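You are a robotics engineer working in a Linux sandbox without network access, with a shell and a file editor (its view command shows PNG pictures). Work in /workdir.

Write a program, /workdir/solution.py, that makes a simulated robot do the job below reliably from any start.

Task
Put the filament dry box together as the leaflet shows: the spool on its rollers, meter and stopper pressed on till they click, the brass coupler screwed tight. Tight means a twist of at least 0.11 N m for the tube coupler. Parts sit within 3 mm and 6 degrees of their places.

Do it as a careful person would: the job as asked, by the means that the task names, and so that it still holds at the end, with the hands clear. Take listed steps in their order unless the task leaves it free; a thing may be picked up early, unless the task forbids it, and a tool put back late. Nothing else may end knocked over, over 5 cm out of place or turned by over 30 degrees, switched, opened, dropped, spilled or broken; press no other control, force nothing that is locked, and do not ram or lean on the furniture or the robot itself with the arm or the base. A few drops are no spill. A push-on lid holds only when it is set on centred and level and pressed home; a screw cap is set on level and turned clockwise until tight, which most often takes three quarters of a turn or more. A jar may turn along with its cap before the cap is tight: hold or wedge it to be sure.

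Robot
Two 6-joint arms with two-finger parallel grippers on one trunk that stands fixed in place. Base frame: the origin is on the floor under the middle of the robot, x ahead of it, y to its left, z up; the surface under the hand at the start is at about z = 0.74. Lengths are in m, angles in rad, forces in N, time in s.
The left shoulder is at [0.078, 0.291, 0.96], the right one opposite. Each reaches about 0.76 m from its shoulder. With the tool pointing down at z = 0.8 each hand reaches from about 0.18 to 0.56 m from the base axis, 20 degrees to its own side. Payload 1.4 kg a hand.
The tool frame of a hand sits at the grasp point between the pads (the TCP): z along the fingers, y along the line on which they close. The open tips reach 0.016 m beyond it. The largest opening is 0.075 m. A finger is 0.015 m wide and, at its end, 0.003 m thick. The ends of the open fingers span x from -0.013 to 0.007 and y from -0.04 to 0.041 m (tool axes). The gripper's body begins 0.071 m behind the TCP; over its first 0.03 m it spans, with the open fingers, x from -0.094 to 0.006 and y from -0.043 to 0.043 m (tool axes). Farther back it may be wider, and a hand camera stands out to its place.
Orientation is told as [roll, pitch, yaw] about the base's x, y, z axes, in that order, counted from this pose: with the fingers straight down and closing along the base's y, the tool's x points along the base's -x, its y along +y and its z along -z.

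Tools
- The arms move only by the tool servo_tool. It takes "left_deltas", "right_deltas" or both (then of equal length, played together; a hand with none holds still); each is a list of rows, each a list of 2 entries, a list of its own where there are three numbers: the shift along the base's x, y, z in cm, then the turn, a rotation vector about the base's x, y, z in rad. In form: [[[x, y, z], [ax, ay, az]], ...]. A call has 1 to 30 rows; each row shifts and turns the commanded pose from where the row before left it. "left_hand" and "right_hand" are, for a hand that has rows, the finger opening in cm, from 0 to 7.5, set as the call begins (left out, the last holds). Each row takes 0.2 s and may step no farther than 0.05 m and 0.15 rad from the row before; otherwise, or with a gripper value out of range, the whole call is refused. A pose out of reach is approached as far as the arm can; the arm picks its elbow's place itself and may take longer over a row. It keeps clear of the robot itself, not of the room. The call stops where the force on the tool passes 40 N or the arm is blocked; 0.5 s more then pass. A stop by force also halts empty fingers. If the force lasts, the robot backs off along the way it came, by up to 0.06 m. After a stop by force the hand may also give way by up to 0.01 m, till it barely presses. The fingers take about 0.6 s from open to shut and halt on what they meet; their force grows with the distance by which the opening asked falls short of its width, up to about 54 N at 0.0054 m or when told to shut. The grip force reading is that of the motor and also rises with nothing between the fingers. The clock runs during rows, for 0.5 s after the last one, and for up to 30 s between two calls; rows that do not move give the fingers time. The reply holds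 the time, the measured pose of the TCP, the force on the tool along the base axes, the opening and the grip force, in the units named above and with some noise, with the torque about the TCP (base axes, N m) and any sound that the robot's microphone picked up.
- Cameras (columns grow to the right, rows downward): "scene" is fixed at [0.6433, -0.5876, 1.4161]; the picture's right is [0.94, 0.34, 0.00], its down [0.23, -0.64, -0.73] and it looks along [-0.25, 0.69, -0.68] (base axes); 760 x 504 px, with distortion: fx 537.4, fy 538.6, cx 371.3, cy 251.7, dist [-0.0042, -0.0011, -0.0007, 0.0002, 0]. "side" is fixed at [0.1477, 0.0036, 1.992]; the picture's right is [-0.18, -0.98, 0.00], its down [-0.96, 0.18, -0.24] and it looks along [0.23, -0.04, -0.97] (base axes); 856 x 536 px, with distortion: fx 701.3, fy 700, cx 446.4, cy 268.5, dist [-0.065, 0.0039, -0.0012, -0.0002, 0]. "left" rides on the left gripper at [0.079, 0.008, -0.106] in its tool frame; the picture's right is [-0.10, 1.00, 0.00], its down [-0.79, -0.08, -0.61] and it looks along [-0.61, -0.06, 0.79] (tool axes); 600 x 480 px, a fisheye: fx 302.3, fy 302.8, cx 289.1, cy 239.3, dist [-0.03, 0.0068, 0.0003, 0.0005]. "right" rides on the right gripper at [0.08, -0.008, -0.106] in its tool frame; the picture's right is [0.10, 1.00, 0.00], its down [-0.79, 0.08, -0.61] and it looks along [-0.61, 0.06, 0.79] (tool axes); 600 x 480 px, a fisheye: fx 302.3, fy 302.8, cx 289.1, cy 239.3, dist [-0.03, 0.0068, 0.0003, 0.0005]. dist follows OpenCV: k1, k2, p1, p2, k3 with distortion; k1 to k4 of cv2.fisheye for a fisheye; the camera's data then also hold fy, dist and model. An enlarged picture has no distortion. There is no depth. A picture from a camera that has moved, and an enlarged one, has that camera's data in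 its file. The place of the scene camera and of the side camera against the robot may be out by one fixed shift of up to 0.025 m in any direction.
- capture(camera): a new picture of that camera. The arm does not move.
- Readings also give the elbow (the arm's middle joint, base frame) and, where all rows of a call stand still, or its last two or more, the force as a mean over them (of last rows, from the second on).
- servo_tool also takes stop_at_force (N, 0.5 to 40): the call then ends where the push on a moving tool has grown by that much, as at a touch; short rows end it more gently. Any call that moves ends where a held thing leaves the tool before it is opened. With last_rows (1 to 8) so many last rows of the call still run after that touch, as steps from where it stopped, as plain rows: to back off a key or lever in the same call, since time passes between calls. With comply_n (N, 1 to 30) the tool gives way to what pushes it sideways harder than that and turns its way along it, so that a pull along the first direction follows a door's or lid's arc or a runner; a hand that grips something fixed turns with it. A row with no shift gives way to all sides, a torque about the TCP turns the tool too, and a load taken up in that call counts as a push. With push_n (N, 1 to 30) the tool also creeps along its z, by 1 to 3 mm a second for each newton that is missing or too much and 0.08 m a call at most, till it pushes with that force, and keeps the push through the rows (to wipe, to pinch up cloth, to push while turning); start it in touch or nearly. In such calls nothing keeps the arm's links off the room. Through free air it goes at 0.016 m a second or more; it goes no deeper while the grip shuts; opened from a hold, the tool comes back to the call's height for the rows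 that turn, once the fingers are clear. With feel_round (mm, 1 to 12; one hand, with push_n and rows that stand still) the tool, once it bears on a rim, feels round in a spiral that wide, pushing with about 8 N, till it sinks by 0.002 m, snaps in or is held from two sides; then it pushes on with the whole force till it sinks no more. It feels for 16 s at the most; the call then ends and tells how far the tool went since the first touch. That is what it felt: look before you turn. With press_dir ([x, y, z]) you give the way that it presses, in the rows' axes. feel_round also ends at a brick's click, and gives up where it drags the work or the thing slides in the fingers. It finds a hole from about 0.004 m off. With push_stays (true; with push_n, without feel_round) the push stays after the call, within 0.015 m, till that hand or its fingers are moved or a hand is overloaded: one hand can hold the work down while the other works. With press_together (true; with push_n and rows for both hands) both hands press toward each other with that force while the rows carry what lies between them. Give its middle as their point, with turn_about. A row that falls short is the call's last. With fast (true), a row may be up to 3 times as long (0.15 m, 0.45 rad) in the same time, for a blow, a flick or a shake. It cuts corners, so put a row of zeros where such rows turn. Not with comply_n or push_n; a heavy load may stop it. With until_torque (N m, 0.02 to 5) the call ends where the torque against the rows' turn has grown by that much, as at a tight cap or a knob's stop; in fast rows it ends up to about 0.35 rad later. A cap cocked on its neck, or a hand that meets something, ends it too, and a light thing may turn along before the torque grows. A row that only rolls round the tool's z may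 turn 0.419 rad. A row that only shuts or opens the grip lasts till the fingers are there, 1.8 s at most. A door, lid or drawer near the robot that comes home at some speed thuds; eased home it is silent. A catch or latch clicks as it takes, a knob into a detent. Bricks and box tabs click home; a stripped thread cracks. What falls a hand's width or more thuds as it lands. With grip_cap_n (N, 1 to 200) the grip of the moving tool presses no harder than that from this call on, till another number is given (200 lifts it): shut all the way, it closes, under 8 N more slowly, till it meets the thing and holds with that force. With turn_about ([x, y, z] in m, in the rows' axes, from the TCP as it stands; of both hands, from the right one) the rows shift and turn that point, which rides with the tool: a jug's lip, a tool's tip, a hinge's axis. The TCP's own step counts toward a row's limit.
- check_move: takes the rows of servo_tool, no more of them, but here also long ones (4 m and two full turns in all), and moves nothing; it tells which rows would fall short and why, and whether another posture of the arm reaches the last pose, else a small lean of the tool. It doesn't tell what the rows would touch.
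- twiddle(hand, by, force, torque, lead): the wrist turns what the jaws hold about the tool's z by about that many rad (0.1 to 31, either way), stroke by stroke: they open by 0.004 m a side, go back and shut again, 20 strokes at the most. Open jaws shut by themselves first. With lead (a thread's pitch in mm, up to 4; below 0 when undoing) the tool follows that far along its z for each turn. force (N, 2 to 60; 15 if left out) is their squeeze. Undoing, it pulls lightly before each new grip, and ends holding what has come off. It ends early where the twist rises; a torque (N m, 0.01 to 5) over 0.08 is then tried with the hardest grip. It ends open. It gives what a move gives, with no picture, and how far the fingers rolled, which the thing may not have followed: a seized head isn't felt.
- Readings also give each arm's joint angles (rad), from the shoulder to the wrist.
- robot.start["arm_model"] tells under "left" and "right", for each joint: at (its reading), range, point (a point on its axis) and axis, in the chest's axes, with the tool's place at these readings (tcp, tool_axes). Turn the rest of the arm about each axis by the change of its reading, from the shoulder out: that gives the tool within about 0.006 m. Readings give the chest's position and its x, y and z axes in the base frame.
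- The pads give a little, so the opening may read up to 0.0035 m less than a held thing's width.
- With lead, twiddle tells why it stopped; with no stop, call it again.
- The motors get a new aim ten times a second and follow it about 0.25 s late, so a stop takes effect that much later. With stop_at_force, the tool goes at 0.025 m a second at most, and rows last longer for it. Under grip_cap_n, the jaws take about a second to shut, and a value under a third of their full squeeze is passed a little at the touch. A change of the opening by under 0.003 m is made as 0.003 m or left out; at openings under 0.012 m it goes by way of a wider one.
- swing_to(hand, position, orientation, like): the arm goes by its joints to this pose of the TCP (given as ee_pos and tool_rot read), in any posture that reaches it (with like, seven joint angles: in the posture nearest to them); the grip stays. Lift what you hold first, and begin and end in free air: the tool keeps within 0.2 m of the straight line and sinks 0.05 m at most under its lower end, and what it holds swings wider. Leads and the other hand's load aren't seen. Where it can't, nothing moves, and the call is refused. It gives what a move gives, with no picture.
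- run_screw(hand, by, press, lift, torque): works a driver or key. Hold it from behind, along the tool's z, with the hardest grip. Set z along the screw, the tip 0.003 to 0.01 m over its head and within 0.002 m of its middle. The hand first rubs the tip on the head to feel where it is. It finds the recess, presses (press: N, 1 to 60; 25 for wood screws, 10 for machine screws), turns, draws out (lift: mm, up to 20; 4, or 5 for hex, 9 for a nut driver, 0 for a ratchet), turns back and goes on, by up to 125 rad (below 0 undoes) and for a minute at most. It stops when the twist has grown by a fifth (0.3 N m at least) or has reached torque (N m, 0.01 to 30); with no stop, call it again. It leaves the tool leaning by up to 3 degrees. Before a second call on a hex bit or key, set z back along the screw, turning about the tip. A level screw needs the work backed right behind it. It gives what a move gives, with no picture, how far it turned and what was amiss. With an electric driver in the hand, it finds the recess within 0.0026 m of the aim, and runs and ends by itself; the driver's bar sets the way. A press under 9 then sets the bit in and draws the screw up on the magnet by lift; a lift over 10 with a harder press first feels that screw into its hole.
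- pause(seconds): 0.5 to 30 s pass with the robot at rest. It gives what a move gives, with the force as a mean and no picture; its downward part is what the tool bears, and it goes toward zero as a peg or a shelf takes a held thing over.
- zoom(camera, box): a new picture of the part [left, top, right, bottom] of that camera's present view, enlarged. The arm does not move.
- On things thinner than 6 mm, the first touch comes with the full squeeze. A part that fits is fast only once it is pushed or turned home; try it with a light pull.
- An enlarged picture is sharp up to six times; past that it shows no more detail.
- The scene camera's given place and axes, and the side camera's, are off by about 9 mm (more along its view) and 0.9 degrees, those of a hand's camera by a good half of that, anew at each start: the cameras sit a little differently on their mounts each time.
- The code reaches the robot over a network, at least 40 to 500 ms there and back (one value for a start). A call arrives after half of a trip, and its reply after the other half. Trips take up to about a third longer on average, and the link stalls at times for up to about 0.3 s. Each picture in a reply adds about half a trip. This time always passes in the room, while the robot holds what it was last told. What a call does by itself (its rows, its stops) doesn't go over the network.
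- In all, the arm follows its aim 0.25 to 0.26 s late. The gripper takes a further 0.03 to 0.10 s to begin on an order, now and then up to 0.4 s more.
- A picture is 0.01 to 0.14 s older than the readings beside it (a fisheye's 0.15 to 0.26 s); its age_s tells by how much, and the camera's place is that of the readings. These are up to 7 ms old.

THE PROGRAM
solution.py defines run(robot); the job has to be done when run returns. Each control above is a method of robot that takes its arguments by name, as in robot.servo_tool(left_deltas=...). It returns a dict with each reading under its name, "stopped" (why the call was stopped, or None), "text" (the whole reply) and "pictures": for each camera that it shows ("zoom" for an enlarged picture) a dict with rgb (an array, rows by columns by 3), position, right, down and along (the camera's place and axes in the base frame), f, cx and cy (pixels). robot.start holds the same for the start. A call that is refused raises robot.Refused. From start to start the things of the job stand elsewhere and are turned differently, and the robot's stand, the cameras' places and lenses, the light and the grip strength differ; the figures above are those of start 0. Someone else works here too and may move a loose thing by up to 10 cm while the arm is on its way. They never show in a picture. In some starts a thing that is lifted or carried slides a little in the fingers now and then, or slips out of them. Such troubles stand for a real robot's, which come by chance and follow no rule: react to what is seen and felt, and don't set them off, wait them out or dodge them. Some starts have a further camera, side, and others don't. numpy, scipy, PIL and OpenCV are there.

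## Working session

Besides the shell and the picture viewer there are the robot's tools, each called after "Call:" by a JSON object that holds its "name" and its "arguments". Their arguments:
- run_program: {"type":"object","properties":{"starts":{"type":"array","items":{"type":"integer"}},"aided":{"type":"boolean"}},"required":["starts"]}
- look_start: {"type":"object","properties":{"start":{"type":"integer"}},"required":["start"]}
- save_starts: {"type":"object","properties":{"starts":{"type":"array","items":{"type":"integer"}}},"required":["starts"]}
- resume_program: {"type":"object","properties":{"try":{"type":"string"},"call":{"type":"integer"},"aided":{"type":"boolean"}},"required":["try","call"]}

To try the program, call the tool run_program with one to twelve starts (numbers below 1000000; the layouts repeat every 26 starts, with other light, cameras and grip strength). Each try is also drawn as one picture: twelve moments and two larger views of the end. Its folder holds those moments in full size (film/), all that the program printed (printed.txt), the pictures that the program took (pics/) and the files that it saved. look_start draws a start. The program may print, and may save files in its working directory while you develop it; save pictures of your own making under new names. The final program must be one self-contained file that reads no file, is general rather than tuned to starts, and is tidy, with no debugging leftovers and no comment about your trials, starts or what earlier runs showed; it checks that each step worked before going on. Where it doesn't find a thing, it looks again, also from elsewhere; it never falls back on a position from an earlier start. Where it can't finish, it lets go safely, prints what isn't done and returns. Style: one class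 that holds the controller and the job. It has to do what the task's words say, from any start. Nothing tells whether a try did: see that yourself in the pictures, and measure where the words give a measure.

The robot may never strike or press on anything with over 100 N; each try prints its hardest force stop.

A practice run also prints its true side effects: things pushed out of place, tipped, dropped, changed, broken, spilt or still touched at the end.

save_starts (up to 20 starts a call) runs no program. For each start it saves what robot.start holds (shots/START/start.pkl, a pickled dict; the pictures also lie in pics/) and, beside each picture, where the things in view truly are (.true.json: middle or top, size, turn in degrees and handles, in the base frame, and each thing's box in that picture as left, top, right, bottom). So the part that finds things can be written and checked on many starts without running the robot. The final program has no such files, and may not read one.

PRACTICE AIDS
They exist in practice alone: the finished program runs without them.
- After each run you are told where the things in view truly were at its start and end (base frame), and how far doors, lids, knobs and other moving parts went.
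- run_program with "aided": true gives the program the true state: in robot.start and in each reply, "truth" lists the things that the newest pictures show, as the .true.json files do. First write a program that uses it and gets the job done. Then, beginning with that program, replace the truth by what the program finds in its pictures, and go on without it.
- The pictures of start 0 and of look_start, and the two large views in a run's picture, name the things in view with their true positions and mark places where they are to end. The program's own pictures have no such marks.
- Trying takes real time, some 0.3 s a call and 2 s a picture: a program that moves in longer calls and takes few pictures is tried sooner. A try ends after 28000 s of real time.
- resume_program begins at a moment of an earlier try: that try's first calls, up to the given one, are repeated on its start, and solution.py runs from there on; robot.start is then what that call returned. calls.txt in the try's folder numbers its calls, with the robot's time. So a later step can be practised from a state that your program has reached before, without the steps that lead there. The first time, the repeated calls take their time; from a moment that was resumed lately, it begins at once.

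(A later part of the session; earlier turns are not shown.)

```bash
cd /workdir; cp runs/024_start6/state_survey.pkl states/6.pkl; cp runs/024_start7/state_survey.pkl states/7.pkl; cat src/i_hands.py src/j_job.py
```

```text
    # ------------------------------------------------------------ choosing a grasp

    def effort(self, arm, tools, openings, solids, rise, margin=0.06):
        """Cost of each tool pose for coming in along the fingers and for lifting from there; inf where it can't be."""
        stops = [tools, tools @ shift(-Z * 0.02), tools @ shift(-Z * STANDOFF), shift(Z * rise / 2) @ tools, shift(Z * rise) @ tools]
        joints = joints_for(arm, np.array(stops))
        rooms, gap = joint_room(joints), np.full(len(tools), -1.0)
        for opening in np.unique(openings):
            chosen = (rooms.min(0) > margin) & (openings == opening) & (tools[:, 2, 2] < 0.1)
            if chosen.any():
                gaps = arm_clearance(arm, joints[:, chosen].reshape(-1, 6), hand_balls(opening), solids)
                gap[chosen] = gaps.reshape(len(stops), -1).min(0)
        cost = np.full(len(tools), np.inf)
        good = gap > (margin - 0.06) / 15
        blind = ~in_sight((stops[2][good] @ arm.mount)[:, :3, 3], tools[good, :3, 3] + Z * 0.015, solids)
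        cost[good] = (np.arccos(np.clip(-tools[good, 2, 2], -1, 1)) ** 2 + 2 * tools[good, 2, 1] ** 2 + 0.8 * blind
                      + 4 * np.maximum(0.25 - rooms[0, good], 0) + 120 * np.maximum(0.006 - gap[good], 0)
                      + np.maximum(1.2 - joints[0, good, 2], 0))
        return cost

    def best_turns(self, arm, thing, frames, grips, stage, solids, margin=0.06):
        """For each grip, the least cost of having a part so in one of some frames, and the pose that has it.

        stage is "take", "leave" or "seat". A screw's seat costs less where the hand can turn it on for long.
        """
        poses = np.concatenate([frame @ thing.kind.turns for frame in frames])
        tools = poses[None] @ grips.tools[:, None]
        openings = np.minimum(grips.widths + SPARE / (1 if stage == "take" else 2), OPEN)
        rise = thing.kind.looks[0] if stage == "seat" else self.lift_for(thing, frames[0])
        costs = self.effort(arm, tools.reshape(-1, 4, 4), np.repeat(openings, len(poses)), solids, rise, margin)
        costs = costs.reshape(tools.shape[:2])
        if stage == "seat" and thing.kind.name == "coupler":
            costs = np.minimum(np.maximum.accumulate([np.roll(costs, k, 1) for k in range(STROKE + 1)]), costs + 5).mean(0)
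        return costs.min(1), poses[costs.argmin(1)]

    def lift_for(self, thing, frame):
        """How high a part is lifted before it is carried off: out of its seat, if it is there."""
        carrier = self.things[SEATS[thing.kind.name][0]]
        return max(0.03, thing.kind.looks[0] * (length((inverse(carrier.pose) @ frame)[:2, 3]) < 0.06))

    def access(self, thing, frames, stage, *ignored):
        """For each arm and each grip of a part, the cost of having it so in one of some frames, and the best pose."""
        both = [self.best_turns(arm, thing, frames, thing.kind.grips, stage, self.obstacles(thing, *ignored)) for arm in self.arms]
        return Record(costs=np.array([costs for costs, _ in both]) + thing.kind.grips.costs / 2, poses=[poses for _, poses in both])

    def grounded(self, thing):
        """A thing's pose, raised if it seems to reach into what it lies on."""
        corners = carry(thing.pose, thing.kind.shape.corners)
        return shift(Z * np.clip(np.max(np.where(self.on_board(corners), BOARD, TABLE) - corners[:, 2]), 0, 0.008)) @ thing.pose

    def on_board(self, points, border=0.002):
        return (np.abs(carry(inverse(self.board.pose), points)[..., :2]) < self.board.kind.solids[0].half[:2] - border).all(-1)

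    def joined(self, thing, taking, setting, carrier):
        """The cheapest way to take a part and to set it down with one grip."""
        costs = taking.costs + setting.costs
        arm, k = np.unravel_index(costs.argmin(), costs.shape)
        return Record(thing=thing, arm=self.arms[arm], cost=costs[arm, k], width=thing.kind.grips.widths[k], carrier=carrier,
                      grip=inverse(self.grounded(thing)) @ taking.poses[arm][k] @ thing.kind.grips.tools[k],
                      seat=inverse(carrier.pose) @ setting.poses[arm][k])

    def places_aside(self, thing, *avoided):
        """Poses in which a part can stand on a bare place of the board, well away from the base and from some things."""
        spots = carry(self.board.pose, block(np.arange(-0.27, 0.28, 0.015), np.arange(-0.135, 0.14, 0.015), (0.006,)))
        solids = self.obstacles(thing)[len(FURNITURE) + len(self.unseen) + 1:]
        apart = np.min([length(spots - other.pose[:3, 3]) for other in (self.things["base"], *avoided)], 0)
        places = []
        for rest in thing.kind.stands:
            rest = shift(-Z * carry(rest, thing.kind.shape.corners)[:, 2].min()) @ rest
            outline = spots[:, None] + carry(rest, thing.kind.balls[:, :3]) * [1, 1, 0] + Z * 0.008
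            room = np.min([(distance_to(solid, outline) - thing.kind.balls[:, 3]).min(1) for solid in solids], 0)
            usable = (room > 0.015) & self.on_board(outline, thing.kind.balls[:, 3:] + 0.004).all(1)
            for side in (-0.15, 0, 0.15):
                merit = np.minimum(room, 0.06) + 0.5 * np.minimum(apart, 0.17) - 0.3 * length(spots[:, :2] - [0.36, side])
                place = shift(spots[np.where(usable, merit, -9).argmax()]) @ rest
                if usable.any() and not any(np.allclose(place, other, atol=0.04) for other in places):
                    places.append(place)
        return places

    def plan(self, thing):
        """The next move that brings a part nearer to its seat: there, to a better place, or of a thing in the way."""
        carrier, seats = self.free_seats(thing)
        seats = [carrier.pose @ seat for seat in seats]
        taking, seating = self.access(thing, [self.grounded(thing)], "take"), self.access(thing, seats, "seat")
        plans = [self.joined(thing, taking, seating, carrier)]
        if plans[0].cost > 1.5 * DETOUR and np.isfinite(taking.costs).any():
            stages = [self.access(thing, [place], "take") for place in self.places_aside(thing)]
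            onward = [(stage.costs + seating.costs).min() + DETOUR for stage in stages]
            for stage, cost in zip(stages, onward):
                plans.append(self.joined(thing, taking, stage, self.board))
                plans[-1].cost += min(cost, *((stage.costs + other.costs).min() + DETOUR + rest for other, rest in zip(stages, onward)))
        if not any(np.isfinite(plan.cost) for plan in plans):
            plans += self.clearings(thing, seats, taking, seating)
        best = min(plans, key=lambda plan: plan.cost)
        if not np.isfinite(best.cost):
            raise NoWay(f"no grasp for the {thing.name}")
        return best

    def clearings(self, thing, seats, taking, seating):
        """Moves that take a loose part out of the way of another."""
        plans = []
        for other in self.things.values():
            near = min(length(other.pose[:2, 3] - frame[:2, 3]) for frame in (thing.pose, *seats)) < 0.15 + other.kind.size / 2
            if near and other is not thing and other.kind.name in SEATS and other.carrier is None:
                freed = self.access(thing, [self.grounded(thing)], "take", other), self.access(thing, seats, "seat", other)
                if any(np.isfinite(now.costs).sum() > np.isfinite(before.costs).sum() for now, before in zip(freed, (taking, seating))):
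                    gripping = self.access(other, [self.grounded(other)], "take")
                    for place in self.places_aside(other, thing, other):
                        plans.append(self.joined(other, gripping, self.access(other, [place], "leave"), self.board))
                        plans[-1].cost += min((freed[0].costs + freed[1].costs).min(), 2 * DETOUR + freed[0].costs.min() + freed[1].costs.min())
        return plans

    # ------------------------------------------------------------ taking and setting down

    def grasp(self, plan):
        """Shut the fingers on a part as planned."""
        arm, thing = plan.arm, plan.thing
        self.choose(arm)
        self.travel(arm, joints_for(arm, self.grounded(thing) @ plan.grip @ shift(-Z * STANDOFF)), min(plan.width + SPARE, OPEN))
        if not self.refit(thing, self.close_up(arm, thing, 0.02), (0.004, 0.08)):
            raise self.missing(thing)
        arm.engaged = True
        self.glide(arm, thing.pose @ plan.grip @ shift(-Z * 0.022))
        self.settle(arm, thing.pose @ plan.grip @ shift(-Z * 0.022), within=(2 * MM, 4 * MM, 0.04), tries=3)
        self.glide(arm, thing.pose @ plan.grip, 0.006, fine=True)
        self.refit(thing, self.close_up(arm, thing), (0.0015, 0.03))
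        self.settle(arm, thing.pose @ plan.grip, within=(1.8 * MM, 1.5 * MM, 0.05), tries=3)
        self.clasp(arm, thing, plan.width, plan.grip)
        thing.carrier = None

    def lift(self, arm):
        self.glide(arm, shift(Z * self.lift_for(arm.held, arm.held.pose)) @ true_tool(arm), 0.006)
        arm.engaged = False
        self.check_hold(arm)

    def clasp(self, arm, thing, width, grip):
        """Shut the fingers on a part: the pads centre it and turn it square to their faces."""
        self.grip(arm, 0, grip_cap_n=thing.kind.squeeze)
        if abs(arm.opening - width + MM) > 4 * MM:
            raise self.missing(thing, "was missed by the fingers")
        seen, planned = inverse(true_tool(arm)) @ thing.pose, inverse(grip)
        square = pose(swing(seen[:3, :3] @ planned[1, :3], Y)) @ shift(-PAD) @ seen
        arm.held, arm.width, arm.load = thing, arm.opening, thing.kind.weight
        arm.grasp = shift(PAD + Y * (planned[1, 3] - square[1, 3])) @ square

    def check_hold(self, arm):
        """See how the part sits in the fingers now."""
        thing = arm.held
        view = self.close_up(arm, thing)
        tool = true_tool(arm, view.joints)
        lever = np.eye(6)
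        lever[:3, 3:] = np.cross(np.eye(3), arm.grasp[:3, 3] - PAD).T
        spread = np.kron(np.eye(2), tool[:3, :3]) @ lever * [0.002, 0.0005, 0.002, 0.02, 0.1, 0.03]
        found = fit(thing.kind.shape, tool @ arm.grasp, [view], spread @ spread.T, (6, 4, 2, 1, 0.7, 0.5),
                    int(400 + 5000 * thing.kind.size), others=self.others(thing))
        if found.support >= SURE:
            arm.grasp, thing.pose = inverse(tool) @ found.pose, found.pose

    def pose_for(self, arm, frames, stage):
        """Of some frames and their like, the one that the held part can best be brought to."""
        held = Record(tools=inverse(arm.grasp)[None], widths=np.array([arm.width]))
        costs, poses = self.best_turns(arm, arm.held, frames, held, stage, self.obstacles(), 0.012)
        if not np.isfinite(costs[0]):
            raise NoWay(f"the {arm.held.name} can't be set down from this grasp")
        return poses[0]

    @staticmethod
    def over(arm, frame, height):
        """The tool's pose that holds its part at a height over a frame."""
        return shift(Z * height) @ frame @ inverse(arm.grasp)

    def line_up(self, arm, carrier, seat, heights):
        """Take the held part down over its seat by stages, looking at both before each."""
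        for height in [*heights, None]:
            self.check_hold(arm)
            view = self.look_at(arm, (carrier.pose @ seat)[:3, 3], 0.05 + arm.held.kind.size / 3)
            if not self.refit(carrier, view, (0.002, 0.01)):
                raise self.missing(carrier)
            if height is not None:
                arm.engaged = True
                self.glide(arm, self.over(arm, carrier.pose @ seat, height), 0.007)

    @staticmethod
    def foot_of(arm):
        """The middle of the held part's lowest level, in the tool frame."""
        thing = arm.held
        middle = carry(thing.pose, thing.kind.shape.centre)
        return carry(inverse(true_tool(arm)), np.r_[middle[:2], carry(thing.pose, thing.kind.shape.corners)[:, 2].min()])

    def height_over(self, arm, frame):
        return arm.held.pose[2, 3] - frame[2, 3]

    def dip(self, arm, frame):
        """Take the held part from just over a rim to just under it by the shoulder alone, which keeps it on course."""
        foot = self.foot_of(arm)
        fall = tool_slopes(arm, arm.joints, carry(true_tool(arm), foot))[:3, 1]
        rim = arm.held.kind.rim
        self.settle(arm, shift(fall / fall[2] * HOVER) @ self.over(arm, frame, rim), foot, fall=fall)
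        step = (rim - 0.003 - self.height_over(arm, frame)) / fall[2]
        self.drive(arm, arm.joints + np.outer([0.5, 1], np.eye(6)[1] * step), fine=True, free=False)

    def lower(self, arm, frame, beyond=0.004):
        """Let the held part down toward a frame in short steps, till it is there or bears on something."""
        withheld = 0
        while withheld < np.clip(self.height_over(arm, frame), 0.003, 0.006):
            before = self.height_over(arm, frame)
            step = min(0.006, before + beyond)
            if step < 0.003:
                break
            self.glide(arm, self.over(arm, frame, before - step), 0.0031, fine=True, free=False)
            withheld = max(0, withheld + 0.8 * step - before + self.height_over(arm, frame))

    def bear_down(self, arm, point):
        """Press straight down at a point of the tool, harder and harder, till something snaps in."""
        self.grip(arm, 0, grip_cap_n=50)
        start, lead = true_tool(arm), self.slack(arm, arm.joints)
        for force in PRESSING:
            if "snap" not in self.heard:
                sunk = (carry(true_tool(arm), point) - carry(start, point)) * Z
                joints = joints_for(arm, shift(sunk) @ start)
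                lead = lead + 0.7 * (joints - arm.joints)
                goal = joints + lead + self.give(arm, joints, point, -Z * force)
                self.send(arm, [*strides(arm.command, goal, 0.012), goal, goal])
        self.relax(arm)
        return "snap" in self.heard

    def release(self, arm):
        """Let go without a jolt, and draw the hand back."""
        arm.load = 0.0
        self.relax(arm)
        arm.held, arm.engaged = None, False
        self.grip(arm, arm.opening + SPARE / 2)
        self.back_off(arm, -true_tool(arm)[:3, 2] * STANDOFF)

    def back_off(self, arm, step):
        """Shift the tool by as much of a step as the arm can."""
        for share in (1, 0.75, 0.5, 0.25):
            with contextlib.suppress(NoWay):
                return self.glide(arm, shift(step * share) @ true_tool(arm), 0.008)

    def put_aside(self, arm, places):
        """Stand the held part on one of some places."""
        thing, place = arm.held, self.pose_for(arm, places, "leave")
        self.travel(arm, joints_for(arm, self.over(arm, place, 0.03)))
        self.check_hold(arm)
        self.glide(arm, self.over(arm, place, 0.008), 0.006)
        self.lower(arm, place, 0.01)
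        self.release(arm)
        if not self.refit(thing, self.close_up(arm, thing, 0.03), (0.004, 0.08)):
            raise self.missing(thing, "did not stay where it was put")

    # ------------------------------------------------------------ the job

    def free_seats(self, thing):
        """The part's carrier, and those seats on it that no other part has taken."""
        name, seats = SEATS[thing.kind.name]
        carrier = self.things[name]
        taken = [other.pose[:3, 3] for other in self.things.values() if other.kind is thing.kind and other.carrier and other is not thing]
        return carrier, [seat for seat in seats if all(length((carrier.pose @ seat)[:3, 3] - place) > 0.02 for place in taken)]

    def seated(self, thing):
        """Whether a part lies in one of its seats, as nearly as a picture tells."""
        carrier, seats = self.free_seats(thing)
        poses = np.concatenate([carrier.pose @ seat @ thing.kind.turns for seat in seats])
        centre = thing.kind.shape.centre
        offsets = carry_each(poses, centre[None])[:, 0] - carry(thing.pose, centre)
        angles = length(turn_of(poses @ inverse(thing.pose)))
        if len(thing.kind.turns) >= len(ROUND):
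            angles = np.arccos(np.clip(poses[:, :3, 2] @ thing.pose[:3, 2], -1, 1))
        return np.any((length(offsets[:, :2]) < 4 * MM) & (np.abs(offsets[:, 2]) < 4.5 * MM) & (angles < 6 * DEG))

    def insert(self, arm, carrier, seat):
        """Put the held part into its seat."""
        thing, kind = arm.held, arm.held.kind
        seat = inverse(carrier.pose) @ self.pose_for(arm, [carrier.pose @ seat], "seat")
        self.travel(arm, joints_for(arm, self.over(arm, carrier.pose @ seat, kind.looks[0])))
        heights = kind.looks[1:]
        for _ in range(4):
            self.line_up(arm, carrier, seat, heights)
            self.dip(arm, carrier.pose @ seat)
            self.lower(arm, carrier.pose @ seat)
            if self.height_over(arm, carrier.pose @ seat) < np.clip(kind.rim - 0.0025, 0.0035, 0.0065):
                return
            self.glide(arm, self.over(arm, carrier.pose @ seat, kind.rim + 0.016), 0.006)
            heights = kind.looks[-1:]
        raise Trouble(f"the {thing.name} doesn't go in")

    def screw(self, arm):
        """Turn the held coupler clockwise, stroke by stroke; returns whether it got tight."""
        thing, grip, width = arm.held, inverse(arm.grasp), arm.width
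        axis = shift(thing.pose[:3, 3])
        tools = axis @ spins(Z, np.arange(72, -73, -1) * NUDGE) @ inverse(axis) @ true_tool(arm)
        free = np.isfinite(self.effort(arm, tools, np.full(len(tools), width + 0.008), self.obstacles(), 0.005, 0.03))
        done = min(np.append(free[71::-1], False).argmin(), 72)
        tools, turned = tools[72 - done:73 + np.append(free[73:], False).argmin()], 0.0
        if len(tools) < 10:
            raise NoWay("no room to turn the coupler")
        for _ in range(40):
            path = joints_for(arm, shift(-Z * (0.0015 + PITCH * turned)) @ tools)
            if self.drive(arm, path[done:], free=False, until_torque=TWIST):
                return True
            turned, done = turned + (len(tools) - 1 - done) * NUDGE / (2 * np.pi), 0
            if turned > MOST_TURNS:
                break
            self.relax(arm)
            arm.held, home = None, shift(-Z * PITCH * turned) @ tools[0]
            self.grip(arm, width + 0.008)
            self.drive(arm, [*joints_for(arm, shift(-Z * PITCH * turned) @ tools[:0:-4]), joints_for(arm, home)])
            self.settle(arm, home, within=(1.5 * MM, 1.5 * MM, 0.05), tries=3)
            thing.pose = home @ inverse(grip)
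            self.clasp(arm, thing, width, grip)
        return False

    def fasten(self, arm):
        """Press or screw the held part home in its seat, if it is of such a kind."""
        thing = arm.held
        if thing.kind.name in PRESSED:
            thing.fast = self.bear_down(arm, self.foot_of(arm))
        elif thing.kind.name in FASTENED:
            thing.fast = self.screw(arm)

    def leave(self, arm, carrier):
        """Let go of a part in its seat, and see how it lies."""
        thing = arm.held
        self.release(arm)
        view = self.close_up(arm, thing, 0.03)
        self.refit(carrier, view, (0.002, 0.01))
        if not self.refit(thing, view) and not thing.fast:
            raise self.missing(thing, "did not stay where it was put")

    def clear_up(self):
        """Get the hands free and find what is lost."""
        for arm in self.arms:
            if arm.held is not None and not self.seated(arm.held):
                if arm.engaged:
                    self.back_off(arm, Z * self.lift_for(arm.held, arm.held.pose))
                    arm.engaged = False
                self.put_aside(arm, self.places_aside(arm.held))
            elif arm.engaged:
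                self.release(arm)
        while self.lost:
            self.find(self.lost[0])
            self.lost.pop(0)

    def install(self, thing):
        for _ in range(4):
            try:
                self.clear_up()
                seated = self.seated(thing)
                if thing.fast or seated and thing.kind.name not in FASTENED:
                    thing.carrier = self.free_seats(thing)[0]
                    return
                plan, self.heard = self.plan(thing), ""
                self.grasp(plan)
                if plan.carrier is self.board:
                    self.lift(plan.arm)
                    self.put_aside(plan.arm, [self.board.pose @ plan.seat])
                    continue
                if not seated:
                    self.lift(plan.arm)
                    self.insert(plan.arm, plan.carrier, plan.seat)
                self.fasten(plan.arm)
                self.leave(plan.arm, plan.carrier)
            except Trouble as trouble:
                print(f"Trying again: {trouble}.")
        raise Trouble(f"the {thing.name} could not be fitted")
```

```bash
cd /workdir; cat src/e_kinds.py src/g_control.py
```

```text
# ---------------------------------------------------------------- what is known of each kind of thing



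def attitudes(tilts, yaws, axis=Y):
    """Ways to lie: each a tilt with the yaws that it may have, all in degrees."""
    return [(spin(axis * tilt * DEG), yaws) for tilt in tilts]


def filling(solid):
    """Balls (x, y, z, radius) that fill a box or drum."""
    radius = np.clip(solid.half.min() / 2, min(solid.half.min(), 5 * MM), 20 * MM)
    inner = solid.half - radius
    points = block(*(np.linspace(-half, half, int(np.ceil(half / radius / 0.9)) + 1) for half in inner))
    if solid.round:
        points[:, :2] *= np.minimum(1, inner[0] / np.maximum(length(points[:, :2]), 1e-9))[:, None]
    return np.c_[carry(solid.frame, points), np.full(len(points), radius)]


def kind(name, paints, voxel, rests, solids):
    """paints: the colours it is searched by; voxel: the search's grain in mm; rests: how it may lie;
    solids: the room it takes up."""
    balls = np.concatenate([filling(solid) for solid in solids])
    return Record(name=name, shape=SHAPES[name], paints=paints, voxel=voxel * MM, rests=rests, solids=solids, balls=balls,
                  core=np.random.default_rng(0).choice(balls[:, :3], 30), size=length(SHAPES[name].high - SHAPES[name].low))


HALF_TURN, FULL_TURN, FLAT = range(0, 180, 15), range(0, 360, 15), attitudes([0], [0])
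KINDS = {k.name: k for k in (
    kind("base", ["teal"], 10, attitudes([0], range(0, 180, 9)),
         [upright_box((-102, 102), (-48, 48), (0, 7)), upright_box((-95, 95), (31, 40), (0, 29)),
          upright_box((-95, 95), (-40, -31), (0, 29)), upright_box((62, 94), (-31, 31), (0, 24)),
          upright_box((-94, -62), (-31, 31), (0, 24))]),
    kind("hood", ["teal"], 10, attitudes([0], range(0, 360, 9)),
         [upright_box((-99, 99), (-44, 44), (0, 143)), upright_box((-22, 22), (-7, 7), (140, 167)),
          upright_drum(24.3, (140, 149.3), (-62, 0)), upright_drum(5, (140, 151), (46, -22)),
          upright_drum(5, (140, 151), (76, 16))]),
    kind("leaflet", ["paper"], 10, attitudes([0], range(-40, 41, 4)),
         [box(pose(turn(Y * LEAFLET_SLANT), (0.078, 0, 0.127)), (0.005, 0.21, 0.15)), upright_box((60, 230), (-210, 210), (0, 100))]),
    kind("basket", ["paper"], 10, attitudes([0], range(0, 180, 9)),
         [upright_box((-149, 149), (-119, 119), (0, 63)), upright_box((-115, 115), (-80, 80), (0, 100))]),
    kind("board", ["lit grey", "pale"], 10, attitudes([0], range(0, 360, 3)),
         [upright_box((-285, 285), (-150, 150), (0, 6)), upright_box((147, 243), (-110, -42), (0, 8.5)),
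          upright_box((147, 243), (-110, -101), (0, 18)), upright_box((147, 243), (-51, -42), (0, 18)),
          upright_box((156, 244), (50, 110), (0, 12)), upright_box((156, 172), (50, 110), (0, 21)),
          upright_box((228, 244), (50, 110), (0, 21)), upright_box((-600, -310), (-150, 150), (0, 48))]),
    kind("spool", ["purple", "lit card"], 7, attitudes([90], HALF_TURN) + attitudes([70, 52, 35], FULL_TURN) + FLAT,
         [upright_drum(60, (-22, 22))]),
    kind("cartridge", ["lit grey", "lit granule"], 4,
         attitudes([0, 90], HALF_TURN) + attitudes([30, 62], FULL_TURN) + attitudes([90], HALF_TURN, X),
         [upright_box((-11, 11), (-25, 25), (-29, 29))]),
    kind("roller", ["lit white"], 4, attitudes([90], HALF_TURN) + FLAT,
         [upright_drum(8, (-36.5, 36.5)), upright_drum(10.5, (24, 29.6)), upright_drum(10.5, (-29.6, -24))]),
    kind("meter", ["black", "lit display"], 4, attitudes([0], range(0, 180, 20)), [upright_drum(20.5, (-8, 8))]),
    kind("stopper", ["red"], 4, FLAT + attitudes([90], range(0, 360, 30)), [upright_drum(8.5, (-7.7, 7.7))]),
    kind("coupler", ["lit brass", "blue"], 4, FLAT + attitudes([100], range(0, 360, 30)),
         [upright_drum(11, (-9, 3)), upright_drum(7, (0, 9))]),
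)}

PAD = np.array([1, 0, 10.5]) * MM        # where the pads bear on a small thing, in the tool frame


def grips(*families):
    """Tool poses in a part's frame. Each family is (point between the pads in mm, closing axis, the fingers'
    direction, pitches about the closing axis in degrees, width in mm, cost)."""
    tools, widths, costs = [], [], []
    for point, closing, fingers, pitches, width, cost in families:
        upright = pose(np.c_[np.cross(closing, fingers), closing, fingers], np.array(point) * MM)
        tools += [upright @ spin(Y * pitch * DEG) @ shift(-PAD) for pitch in pitches]
        widths += [width * MM] * len(pitches)
        costs += [cost] * len(pitches)
    return Record(tools=np.array(tools), widths=np.array(widths), costs=np.array(costs, float))


def pinches(level, closing, pitches, width):
    """Families of grips from above whose fingertips reach down to a level of the part, in mm."""
    return [((0, 0, level + 5.5 * np.cos(pitch * DEG) + 5 * abs(np.sin(pitch * DEG))), closing, -Z, [pitch], width, 0) for pitch in pitches]


def handling(name, squeeze, weight, rim, looks, turns, stands, grips):
    """squeeze and weight in N; rim: the height over its seat at which a part that is off centre lands, and looks: those
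    at which it is lined up, in mm; turns: its symmetries; stands: the attitudes in which it may be put aside."""
    vars(KINDS[name]).update(squeeze=squeeze, weight=weight, rim=rim * MM, looks=np.array(looks) * MM, turns=np.array(turns),
                             stands=stands, grips=grips)


def yawed(step, span=180, attitude=np.eye(4)):
    return [each @ attitude for each in spins(Z, np.arange(0, span, step) * DEG)]


ON_SIDE, ROUND = spin(Y * np.pi / 2), yawed(10, 360)
ROUND_BOTH_WAYS = ROUND + yawed(10, 360, spin(X * np.pi))
SLIGHT, STEEP = range(-40, 41, 10), range(-70, 71, 10)
handling("roller", 20, 0.2, 17.5, (36, 24), ROUND_BOTH_WAYS, yawed(45, 180, ON_SIDE),
         grips(*[((1, 0, z), Y, -X, STEEP, 16, abs(z) / 40) for z in (-10, 0, 10)]))
handling("cartridge", 20, 0.4, 16.5, (35, 23), [np.eye(4)] + [spin(axis * np.pi) for axis in (X, Y, Z)],
         yawed(45) + yawed(45, 180, ON_SIDE),
         grips(*[((0, 0, z), X, -Z, STEEP, 22, cost) for z, cost in ((12, 0), (19, 0.3))],
               *[((0, 0, z), Y, -Z, STEEP, 50, cost) for z, cost in ((12, 0.15), (19, 0.45))]))
handling("spool", 30, 3.0, 4.5, (40, 26, 11), ROUND_BOTH_WAYS, yawed(45, 180, ON_SIDE),
         grips(*[((r, 0, 0), Z, -X, range(-45, 46, 15), 44, cost) for r, cost in ((33, 0), (45, 0.5))]))
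handling("hood", 30, 2.5, 21.5, (146, 136, 75, 40, 28), [np.eye(4)], yawed(45, 360),
         grips(*[((0, 0, 153), axis * s, -Z, range(-50, 51, 5), width, cost)
                 for axis, width, cost in ((X, 44, 0), (Y, 14, 1)) for s in (-1, 1)]))
handling("meter", 25, 0.2, 6.3, (25, 13), [np.eye(4)], yawed(120, 360),
         grips(*[family for each in ROUND for family in pinches(1.8, each[:3, 0], SLIGHT, 41)]))
handling("stopper", 25, 0.05, 8.2, (27, 15), ROUND, [np.eye(4)] + yawed(90, 360, ON_SIDE), grips(*pinches(-2.7, Y, STEEP, 17)))
handling("coupler", 20, 0.2, 8, (27, 15), ROUND, [np.eye(4)], grips(*pinches(-4.5, Y, STEEP, 21.6)))


def seats(*places, attitude=np.eye(4)):
    return [shift(np.array(place) * MM) @ attitude for place in places]


# Where each kind of part belongs: the thing that carries it, and its poses in that thing's frame.
SEATS = {
    "roller": ("base", seats((-36, 0, 22), (36, 0, 22), attitude=spin(X * np.pi / 2))),
    "cartridge": ("base", seats((-78, 0, 36.5), (78, 0, 36.5))),
    "spool": ("base", seats((0, 0, 79), attitude=spin(X * np.pi / 2))),
    "hood": ("base", seats((0, 0, 7.5)) + seats((0, 0, 7.5), attitude=spin(Z * np.pi))),
    "stopper": ("hood", seats((46, -22, 150))),
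    "meter": ("hood", seats((-62, 0, 151))),
    "coupler": ("hood", seats((76, 16, 152))),
}

PRESSED = ("stopper", "meter")
FASTENED = (*PRESSED, "coupler")
PRESSING = (8, 14, 20, 25, 30, 34)        # N
TWIST = 0.16                              # N m, a safe margin over tight
PITCH, MOST_TURNS = 1 * MM, 5             # of the coupler's thread
NUDGE = 2.5 * DEG                         # its turn in one row

FURNITURE = [upright_box((-1000, 2000), (-2000, 2000), (0, 740)), *BODY]
UNSEEN = [upright_box((150, 1000), (-1000, 1000), (700, 920)), upright_box((590, 1000), (-1000, 1000), (700, 1020))]
WORK_AREA = np.array([[0.16, -0.72], [0.76, 0.46]])


# ---------------------------------------------------------------- the robot and its job

OPEN = 0.075
STRIDE = np.array([0.07, 0.07, 0.08, 0.1, 0.1, 0.13])      # joint travel in one row
PADDING = 0.015                                            # clearance kept on the way
STANDOFF = 0.045                                           # from here the fingers come straight in on a part
SPARE = 0.02                                               # the fingers open this much wider than a part
STROKE = 11                                                # steps of ten degrees in one turn of the wrist
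DETOUR = 2.0                                               # cost of putting a part down on its way
LIKELY = 0.55                                              # least score of a thing that is searched for
SURE, CLEAR = 0.22, 0.45                                   # shares of edges found: the least that counts, a good one
GLIMPSE = 0.08                                             # a view with less of a thing's edges can't tell that it is gone
HOVER = 0.003                                              # a part is last lined up this far over the rim of its seat


class Trouble(Exception):
    """A step that can't be done as things stand."""


class Bump(Trouble):
    """A touch where none was expected."""


class NoWay(Trouble):
    """A place that an arm can't get to."""


def rides_on(thing, carrier):
    return thing.carrier is not None and (thing.carrier is carrier or rides_on(thing.carrier, carrier))


class DryBoxJob:
    def __init__(self, robot):
        self.robot = robot
        self.random = np.random.default_rng(0)
        self.heard = ""
        self.arms = [self.new_arm(name, side) for name, side in (("left", 1), ("right", -1))]
        self.things, self.lost, self.board = {}, [], None
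        self.unseen = UNSEEN
        self.sightings, self.views = [], []
        self.read(robot.start)

    # ------------------------------------------------------------ moving

    def new_arm(self, name, side):
        start = self.robot.start
        points, picture = start["arm_model"][name]["point"], start["pictures"][name]
        foot = shift(np.add(start["chest position"], [*points[0][:2], points[1][2]]))
        tool = self.reported_tool(start, name)
        mount = inverse(tool) @ lens_pose(picture)
        return Record(name=name, side=side, foot=foot, errors=np.zeros(len(ERROR_SPREAD)), held=None,
                      command=solve_joints(inverse(foot) @ tool), play=FRICTION_LAG.copy(), droop=np.zeros(6),
                      sense=np.zeros(6), load=0.0, engaged=False,
                      lens={key: picture[key] for key in ("f", "fy", "cx", "cy", "dist", "model")},
                      size=np.array(picture["rgb"].shape[1::-1]), reported_mount=mount, mount=mount, tones=[])

    @staticmethod
    def reported_tool(reply, name):
        rotation = Rotation.from_euler("xyz", reply[name + "_tool_rot"]).as_matrix() @ np.diag([-1, 1, -1])
        return pose(rotation, reply[name + "_ee_pos"])

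    @staticmethod
    def note_tool(arm, tool):
        arm.reading = solve_joints(inverse(arm.foot) @ tool)
        arm.joints = arm.reading - BACKLASH * np.tanh((arm.command - arm.reading) / 0.003)
        if arm.held is not None:
            arm.held.pose = true_tool(arm) @ arm.grasp

    def read(self, reply):
        self.reply = reply
        self.heard += reply.get("text", "")
        for arm in self.arms:
            self.note_tool(arm, self.reported_tool(reply, arm.name))
            arm.opening = reply[arm.name + "_opening"]
            arm.force = np.array(reply.get(arm.name + "_mean force", reply[arm.name + "_ft_force"]))
            arm.torque = np.array(reply[arm.name + "_wrist_torque"])

    def send(self, arm, commands, **options):
        """Play joint commands as rows of the servo; returns whether a stop that the options ask for ended them."""
        rows, last = [], link_frames(arm.command)[-1]
        for command, tool in zip(commands, link_frames(np.array(commands))[-1]):
            step, last = between(last, tool), tool
            parts = int(max(length(step[:3]) / 0.048, length(step[3:]) / 0.145)) + 1
            rows += [(command, [list(step[:3] * 100 / parts), list(step[3:] / parts)])] * parts
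        for k in range(0, len(rows), 30):
            reply = self.robot.servo_tool(**{arm.name + "_deltas": [row for _, row in rows[k:k + 30]]}, **options)
            arm.command = rows[k:k + 30][-1][0]
            self.read(reply)
            stopped = reply["stopped"] or ("out of reach" if "out of reach" in reply["text"] else "")
            if "pose is now the measured one" in stopped:
                arm.command, arm.sense = arm.reading, np.zeros(6)
            elif stopped:
                self.regain(arm)
            if arm.held is not None and arm.opening < arm.width - 4 * MM:
                thing, arm.held, arm.load = arm.held, None, 0.0
                raise self.missing(thing, "slipped out of the fingers")
            if "torque" in stopped and "until_torque" in options:
                return True
            if stopped:
                raise Bump(f"the {arm.name} arm was stopped ({stopped})")
        return False

    def missing(self, thing, how="is not where it was"):
        """Note that a thing has to be looked for; returns the trouble to raise."""
        self.lost.append(thing)
        return Trouble(f"the {thing.name} {how}")

    def regain(self, arm):
        """After a stop the servo's aim is unknown: set it anew to where the arm stands."""
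        arm.command, arm.sense = arm.reading, np.zeros(6)
        try:
            self.read(self.robot.swing_to(hand=arm.name, position=self.reply[arm.name + "_ee_pos"],
                                          orientation=self.reply[arm.name + "_tool_rot"],
                                          like=self.reply[arm.name + "_joint angles"]))
        except self.robot.Refused:
            pass

    @staticmethod
    def give(arm, joints, point, force):
        """How far the joints' aim has to lead them for the tool to exert a force at a point of its frame."""
        return tool_slopes(arm, joints, carry(true_tool(arm, joints), point))[:3].T @ force / STIFFNESS

    def slack(self, arm, joints):
        """The lead of the joints' aim at which they bear the load and their friction is idle."""
        if arm.held is None:
            return arm.droop
        return arm.droop + self.give(arm, joints, carry(arm.grasp, arm.held.kind.shape.centre), Z * arm.load)

    def drive(self, arm, path, fine=False, free=True, **options):
        """Take the links along a path of joint angles, leading each joint by its friction lag.

        On a fine move a joint that keeps its direction keeps its lag. In free air the lag that is left at the end
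        refines what is known of the friction and the load.
        """
        path = np.array(path)
        moving = np.abs(path - arm.joints).max(0) > (1e-4 if fine else 0.002)
        commands, before, lag, earlier = [arm.command], arm.joints, arm.command - arm.joints, arm.sense
        for joints in path:
            arm.sense = np.where(moving & (np.abs(joints - before) > 1e-5), np.sign(joints - before), arm.sense)
            lead = np.where(fine & (arm.sense == earlier), lag, self.slack(arm, joints) + arm.sense * arm.play)
            commands.append(np.where(moving, joints + lead, commands[-1]))
            before = joints
        stopped = self.send(arm, commands[1:] + commands[-1:] * 2, **options)
        astray = between(true_tool(arm), true_tool(arm, before))
        if free and (length(astray[:3]) > 0.016 or length(astray[3:]) > 0.09):
            self.relax(arm)
            raise Bump(f"the {arm.name} hand met something")
        if free and not fine:
            short = np.clip(before - arm.joints, -0.02, 0.02) * moving
            arm.droop = arm.droop + 0.5 * short
            arm.play = arm.play + 0.1 * short * arm.sense
        return stopped

    def glide(self, arm, goal, pace=0.012, **options):
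        """Take the tool to a pose along a straight line, by so many metres a row."""
        start = true_tool(arm)
        step = between(start, goal)
        count = int(max(length(step[:3]), length(step[3:]) * 0.2) / pace) + 1
        path = joints_for(arm, np.array([nudged(start, step * k / count) for k in range(count + 1)]))
        if joint_room(path[1:]).min() < 0.005:
            raise NoWay(f"the {arm.name} arm doesn't reach there")
        self.drive(arm, path[1:] - path[0] + arm.joints, **options)

    def settle(self, arm, goal, point=PAD, within=(0.7 * MM, 2 * MM, 0.03), tries=6, fall=Z):
        """Bring a point of the tool to its place at a goal, within a level, a vertical and an angular tolerance.

        The level error is what would be left at the goal's height, going there along fall. Every joint that moves
        adds scatter, the more if it turns back, so only those move that are worth it.
        """
        weigh = np.eye(6)
        weigh[:2, 2] = -fall[:2] / fall[2]
        weigh /= np.repeat(within, [2, 1, 3])[:, None]
        for _ in range(tries):
            tool = true_tool(arm)
            error = weigh @ np.r_[carry(goal, point) - carry(tool, point), between(tool, goal)[3:]]
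            slopes = weigh @ tool_slopes(arm, arm.joints, carry(tool, point))
            options = []
            for chosen in itertools.product((0, 1), repeat=6):
                used = slopes * chosen
                step = np.linalg.solve(used.T @ used + np.eye(6) * 400, used.T @ error)
                scatter = np.where(step * arm.sense > 0, 0.0012, 0.0028) * length(used.T)
                options.append((length(np.r_[error - used @ step, scatter]), step))
            step = min(options, key=lambda option: option[0])[1]
            if length(error) < 1 or not step.any():
                break
            self.drive(arm, [arm.joints + step], fine=True)

    def relax(self, arm):
        """Take the strain out of an arm that touches something."""
        arm.sense = np.zeros(6)
        self.send(arm, [arm.joints + self.slack(arm, arm.joints)] * 2)

    def grip(self, arm, opening, **options):
        self.send(arm, [arm.command], **{arm.name + "_hand": min(opening, OPEN) * 100}, **options)

    def obstacles(self, *excepted):
        solids = FURNITURE + self.unseen + (placed(self.board.kind.solids, self.board.pose) if self.board else [])
        for thing in self.things.values():
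            if all(thing is not other for other in [*excepted, *self.lost, *(arm.held for arm in self.arms)]):
                solids = solids + placed(thing.kind.solids, thing.pose)
        return solids

    def balls_of(self, arm, opening=None):
        """The hand and what it holds, as balls in the tool frame."""
        balls = hand_balls(arm.opening if opening is None else opening)
        if arm.held is None:
            return balls
        load = arm.held.kind.balls
        return np.r_[balls, np.c_[carry(arm.grasp, load[:, :3]), load[:, 3]]]

    def route(self, arm, goal, balls):
        """Joint waypoints of a short clear way to a goal."""
        solids, start = self.obstacles(), arm.joints
        ends = arm_clearance(arm, np.array([start, goal]), balls, solids)

        def clear(origins, targets):
            path = origins[:, None] + (targets - origins)[:, None] * np.linspace(0, 1, 15)[1:, None]
            gone = [np.abs(path - end).max(-1) for end in (start, goal)]
            needed = np.minimum(PADDING, np.minimum(ends[0] + 0.06 * gone[0], ends[1] + 0.06 * gone[1]) - MM)
            return (arm_clearance(arm, path.reshape(-1, 6), balls, solids).reshape(needed.shape) >= needed).all(1)

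        def passable(way):
            marks = np.concatenate([way[:1]] + [strides(a, b, 0.5) for a, b in zip(way, way[1:])])
            return clear(marks[:-1], marks[1:]).all()

        if passable([start, goal]):
            return [goal]
        raised = [self.raised_from(arm, end, balls, solids, clear) for end in (start, goal)]
        ways = [[start, a, goal] for a in np.concatenate(raised)] + [[start, a, b, goal] for a in raised[0] for b in raised[1]]
        ways.sort(key=lambda way: (np.abs(np.diff(way, axis=0)) / STRIDE).max(1).sum() + len(way))
        for way in ways[:40] + ways[40::len(ways) // 120 + 1]:
            if passable(way):
                return way[1:]
        raise NoWay(f"no clear way for the {arm.name} arm")

    def raised_from(self, arm, end, balls, solids, clear):
        """Postures above a posture that can be reached from it in one clear move."""
        tool = true_tool(arm, end)
        heights = self.random.uniform(0.01, max(0.05, 1.12 - tool[2, 3]), 300)
        steps = self.random.normal(size=(300, 6)) * heights[:, None] * [0.35, 0.35, 0, 1, 1, 1] + heights[:, None] * np.r_[Z, 0, 0, 0]
        joints = joints_for(arm, np.array([nudged(tool, step) for step in steps]))
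        joints = joints[joint_room(joints) > 0.06][:80]
        joints = joints[arm_clearance(arm, joints, balls, solids) > PADDING][:30]
        return joints[clear(np.tile(end, (len(joints), 1)), joints)] if len(joints) else joints

    def travel(self, arm, goal, opening=None):
        """Go to a posture by a clear way, easing in and out of each leg."""
        way = [arm.joints] + self.route(arm, goal, self.balls_of(arm, max(arm.opening, opening or 0)))
        path = []
        for start, end in zip(way, way[1:]):
            count = int(1.3 * (np.abs(end - start) / STRIDE).max()) + 2
            shares = np.arange(1, count + 1) / count
            path += list(start + (end - start) * (shares - 0.6 * np.sin(2 * np.pi * shares) / (2 * np.pi))[:, None])
        self.drive(arm, path, **({} if opening is None else {arm.name + "_hand": opening * 100}))

    def park(self, arm):
        tool = standing([0.25, 0.5 * arm.side, 0.985], arm.side * 45 * DEG) @ spin(Y * np.pi)
        goal = joints_for(arm, tool)
        if np.abs(goal - arm.joints).max() > 0.15:
            self.travel(arm, goal)

    def choose(self, arm):
        """Make room for one arm to work."""
        self.park(self.arms[arm is self.arms[0]])

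    # ------------------------------------------------------------ looking

    def picture(self, arm, box=None):
        """A view from a hand's camera, whole or enlarged."""
        reply = self.robot.capture(camera=arm.name) if box is None else self.robot.zoom(camera=arm.name, box=box)
        picture = reply["pictures"][arm.name if box is None else "zoom"]
        self.note_tool(arm, lens_pose(picture) @ inverse(arm.reported_mount))
        tone = wood_tone(picture["rgb"]) if box is None or not arm.tones else None
        if tone is not None and self.board is None:
            arm.tones.append(tone)
        lens = arm.lens if box is None else {key: picture[key] for key in ("f", "cx", "cy")}
        return self.posed(Record(rgb=picture["rgb"], lens=lens, arm=arm, joints=arm.joints, opening=arm.opening))

    @staticmethod
    def posed(view):
        """The view with its camera's pose and colour balance as they are known by now."""
        tool = true_tool(view.arm, view.joints)
        view.pose, view.cache = tool @ view.arm.mount, {}
        view.blockers = [(fingers_shape(round(view.opening, 3)), tool), (PALM, tool)]
        view.tone = np.median(view.arm.tones or [np.full(3, 5.1)], 0).astype(np.float32)
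        return view

    def look_at(self, arm, point, radius):
        """An enlarged view of the ball around a point."""
        local = carry(inverse(true_tool(arm) @ arm.mount), point)
        half = np.clip(arm.lens["f"] * np.arcsin(min(1, radius / length(local))), 50, 200)
        middle = np.clip(project(arm.lens, local), half, arm.size - half)
        return self.picture(arm, [int(value) for value in np.r_[middle - half, middle + half]])

    def sight_fingers(self, arm, views):
        """Find how the camera really sits on the hand from pictures of the open fingers."""
        for view in views:
            view.pose, view.blockers = arm.reported_mount, [(PALM, np.eye(4))]
        found = fit(fingers_shape(OPEN), np.eye(4), views, [0.006] * 6, (14, 10, 6, 4, 2, 1, 0.7))
        arm.mount = inverse(found.pose) @ arm.reported_mount
        return found.support
```

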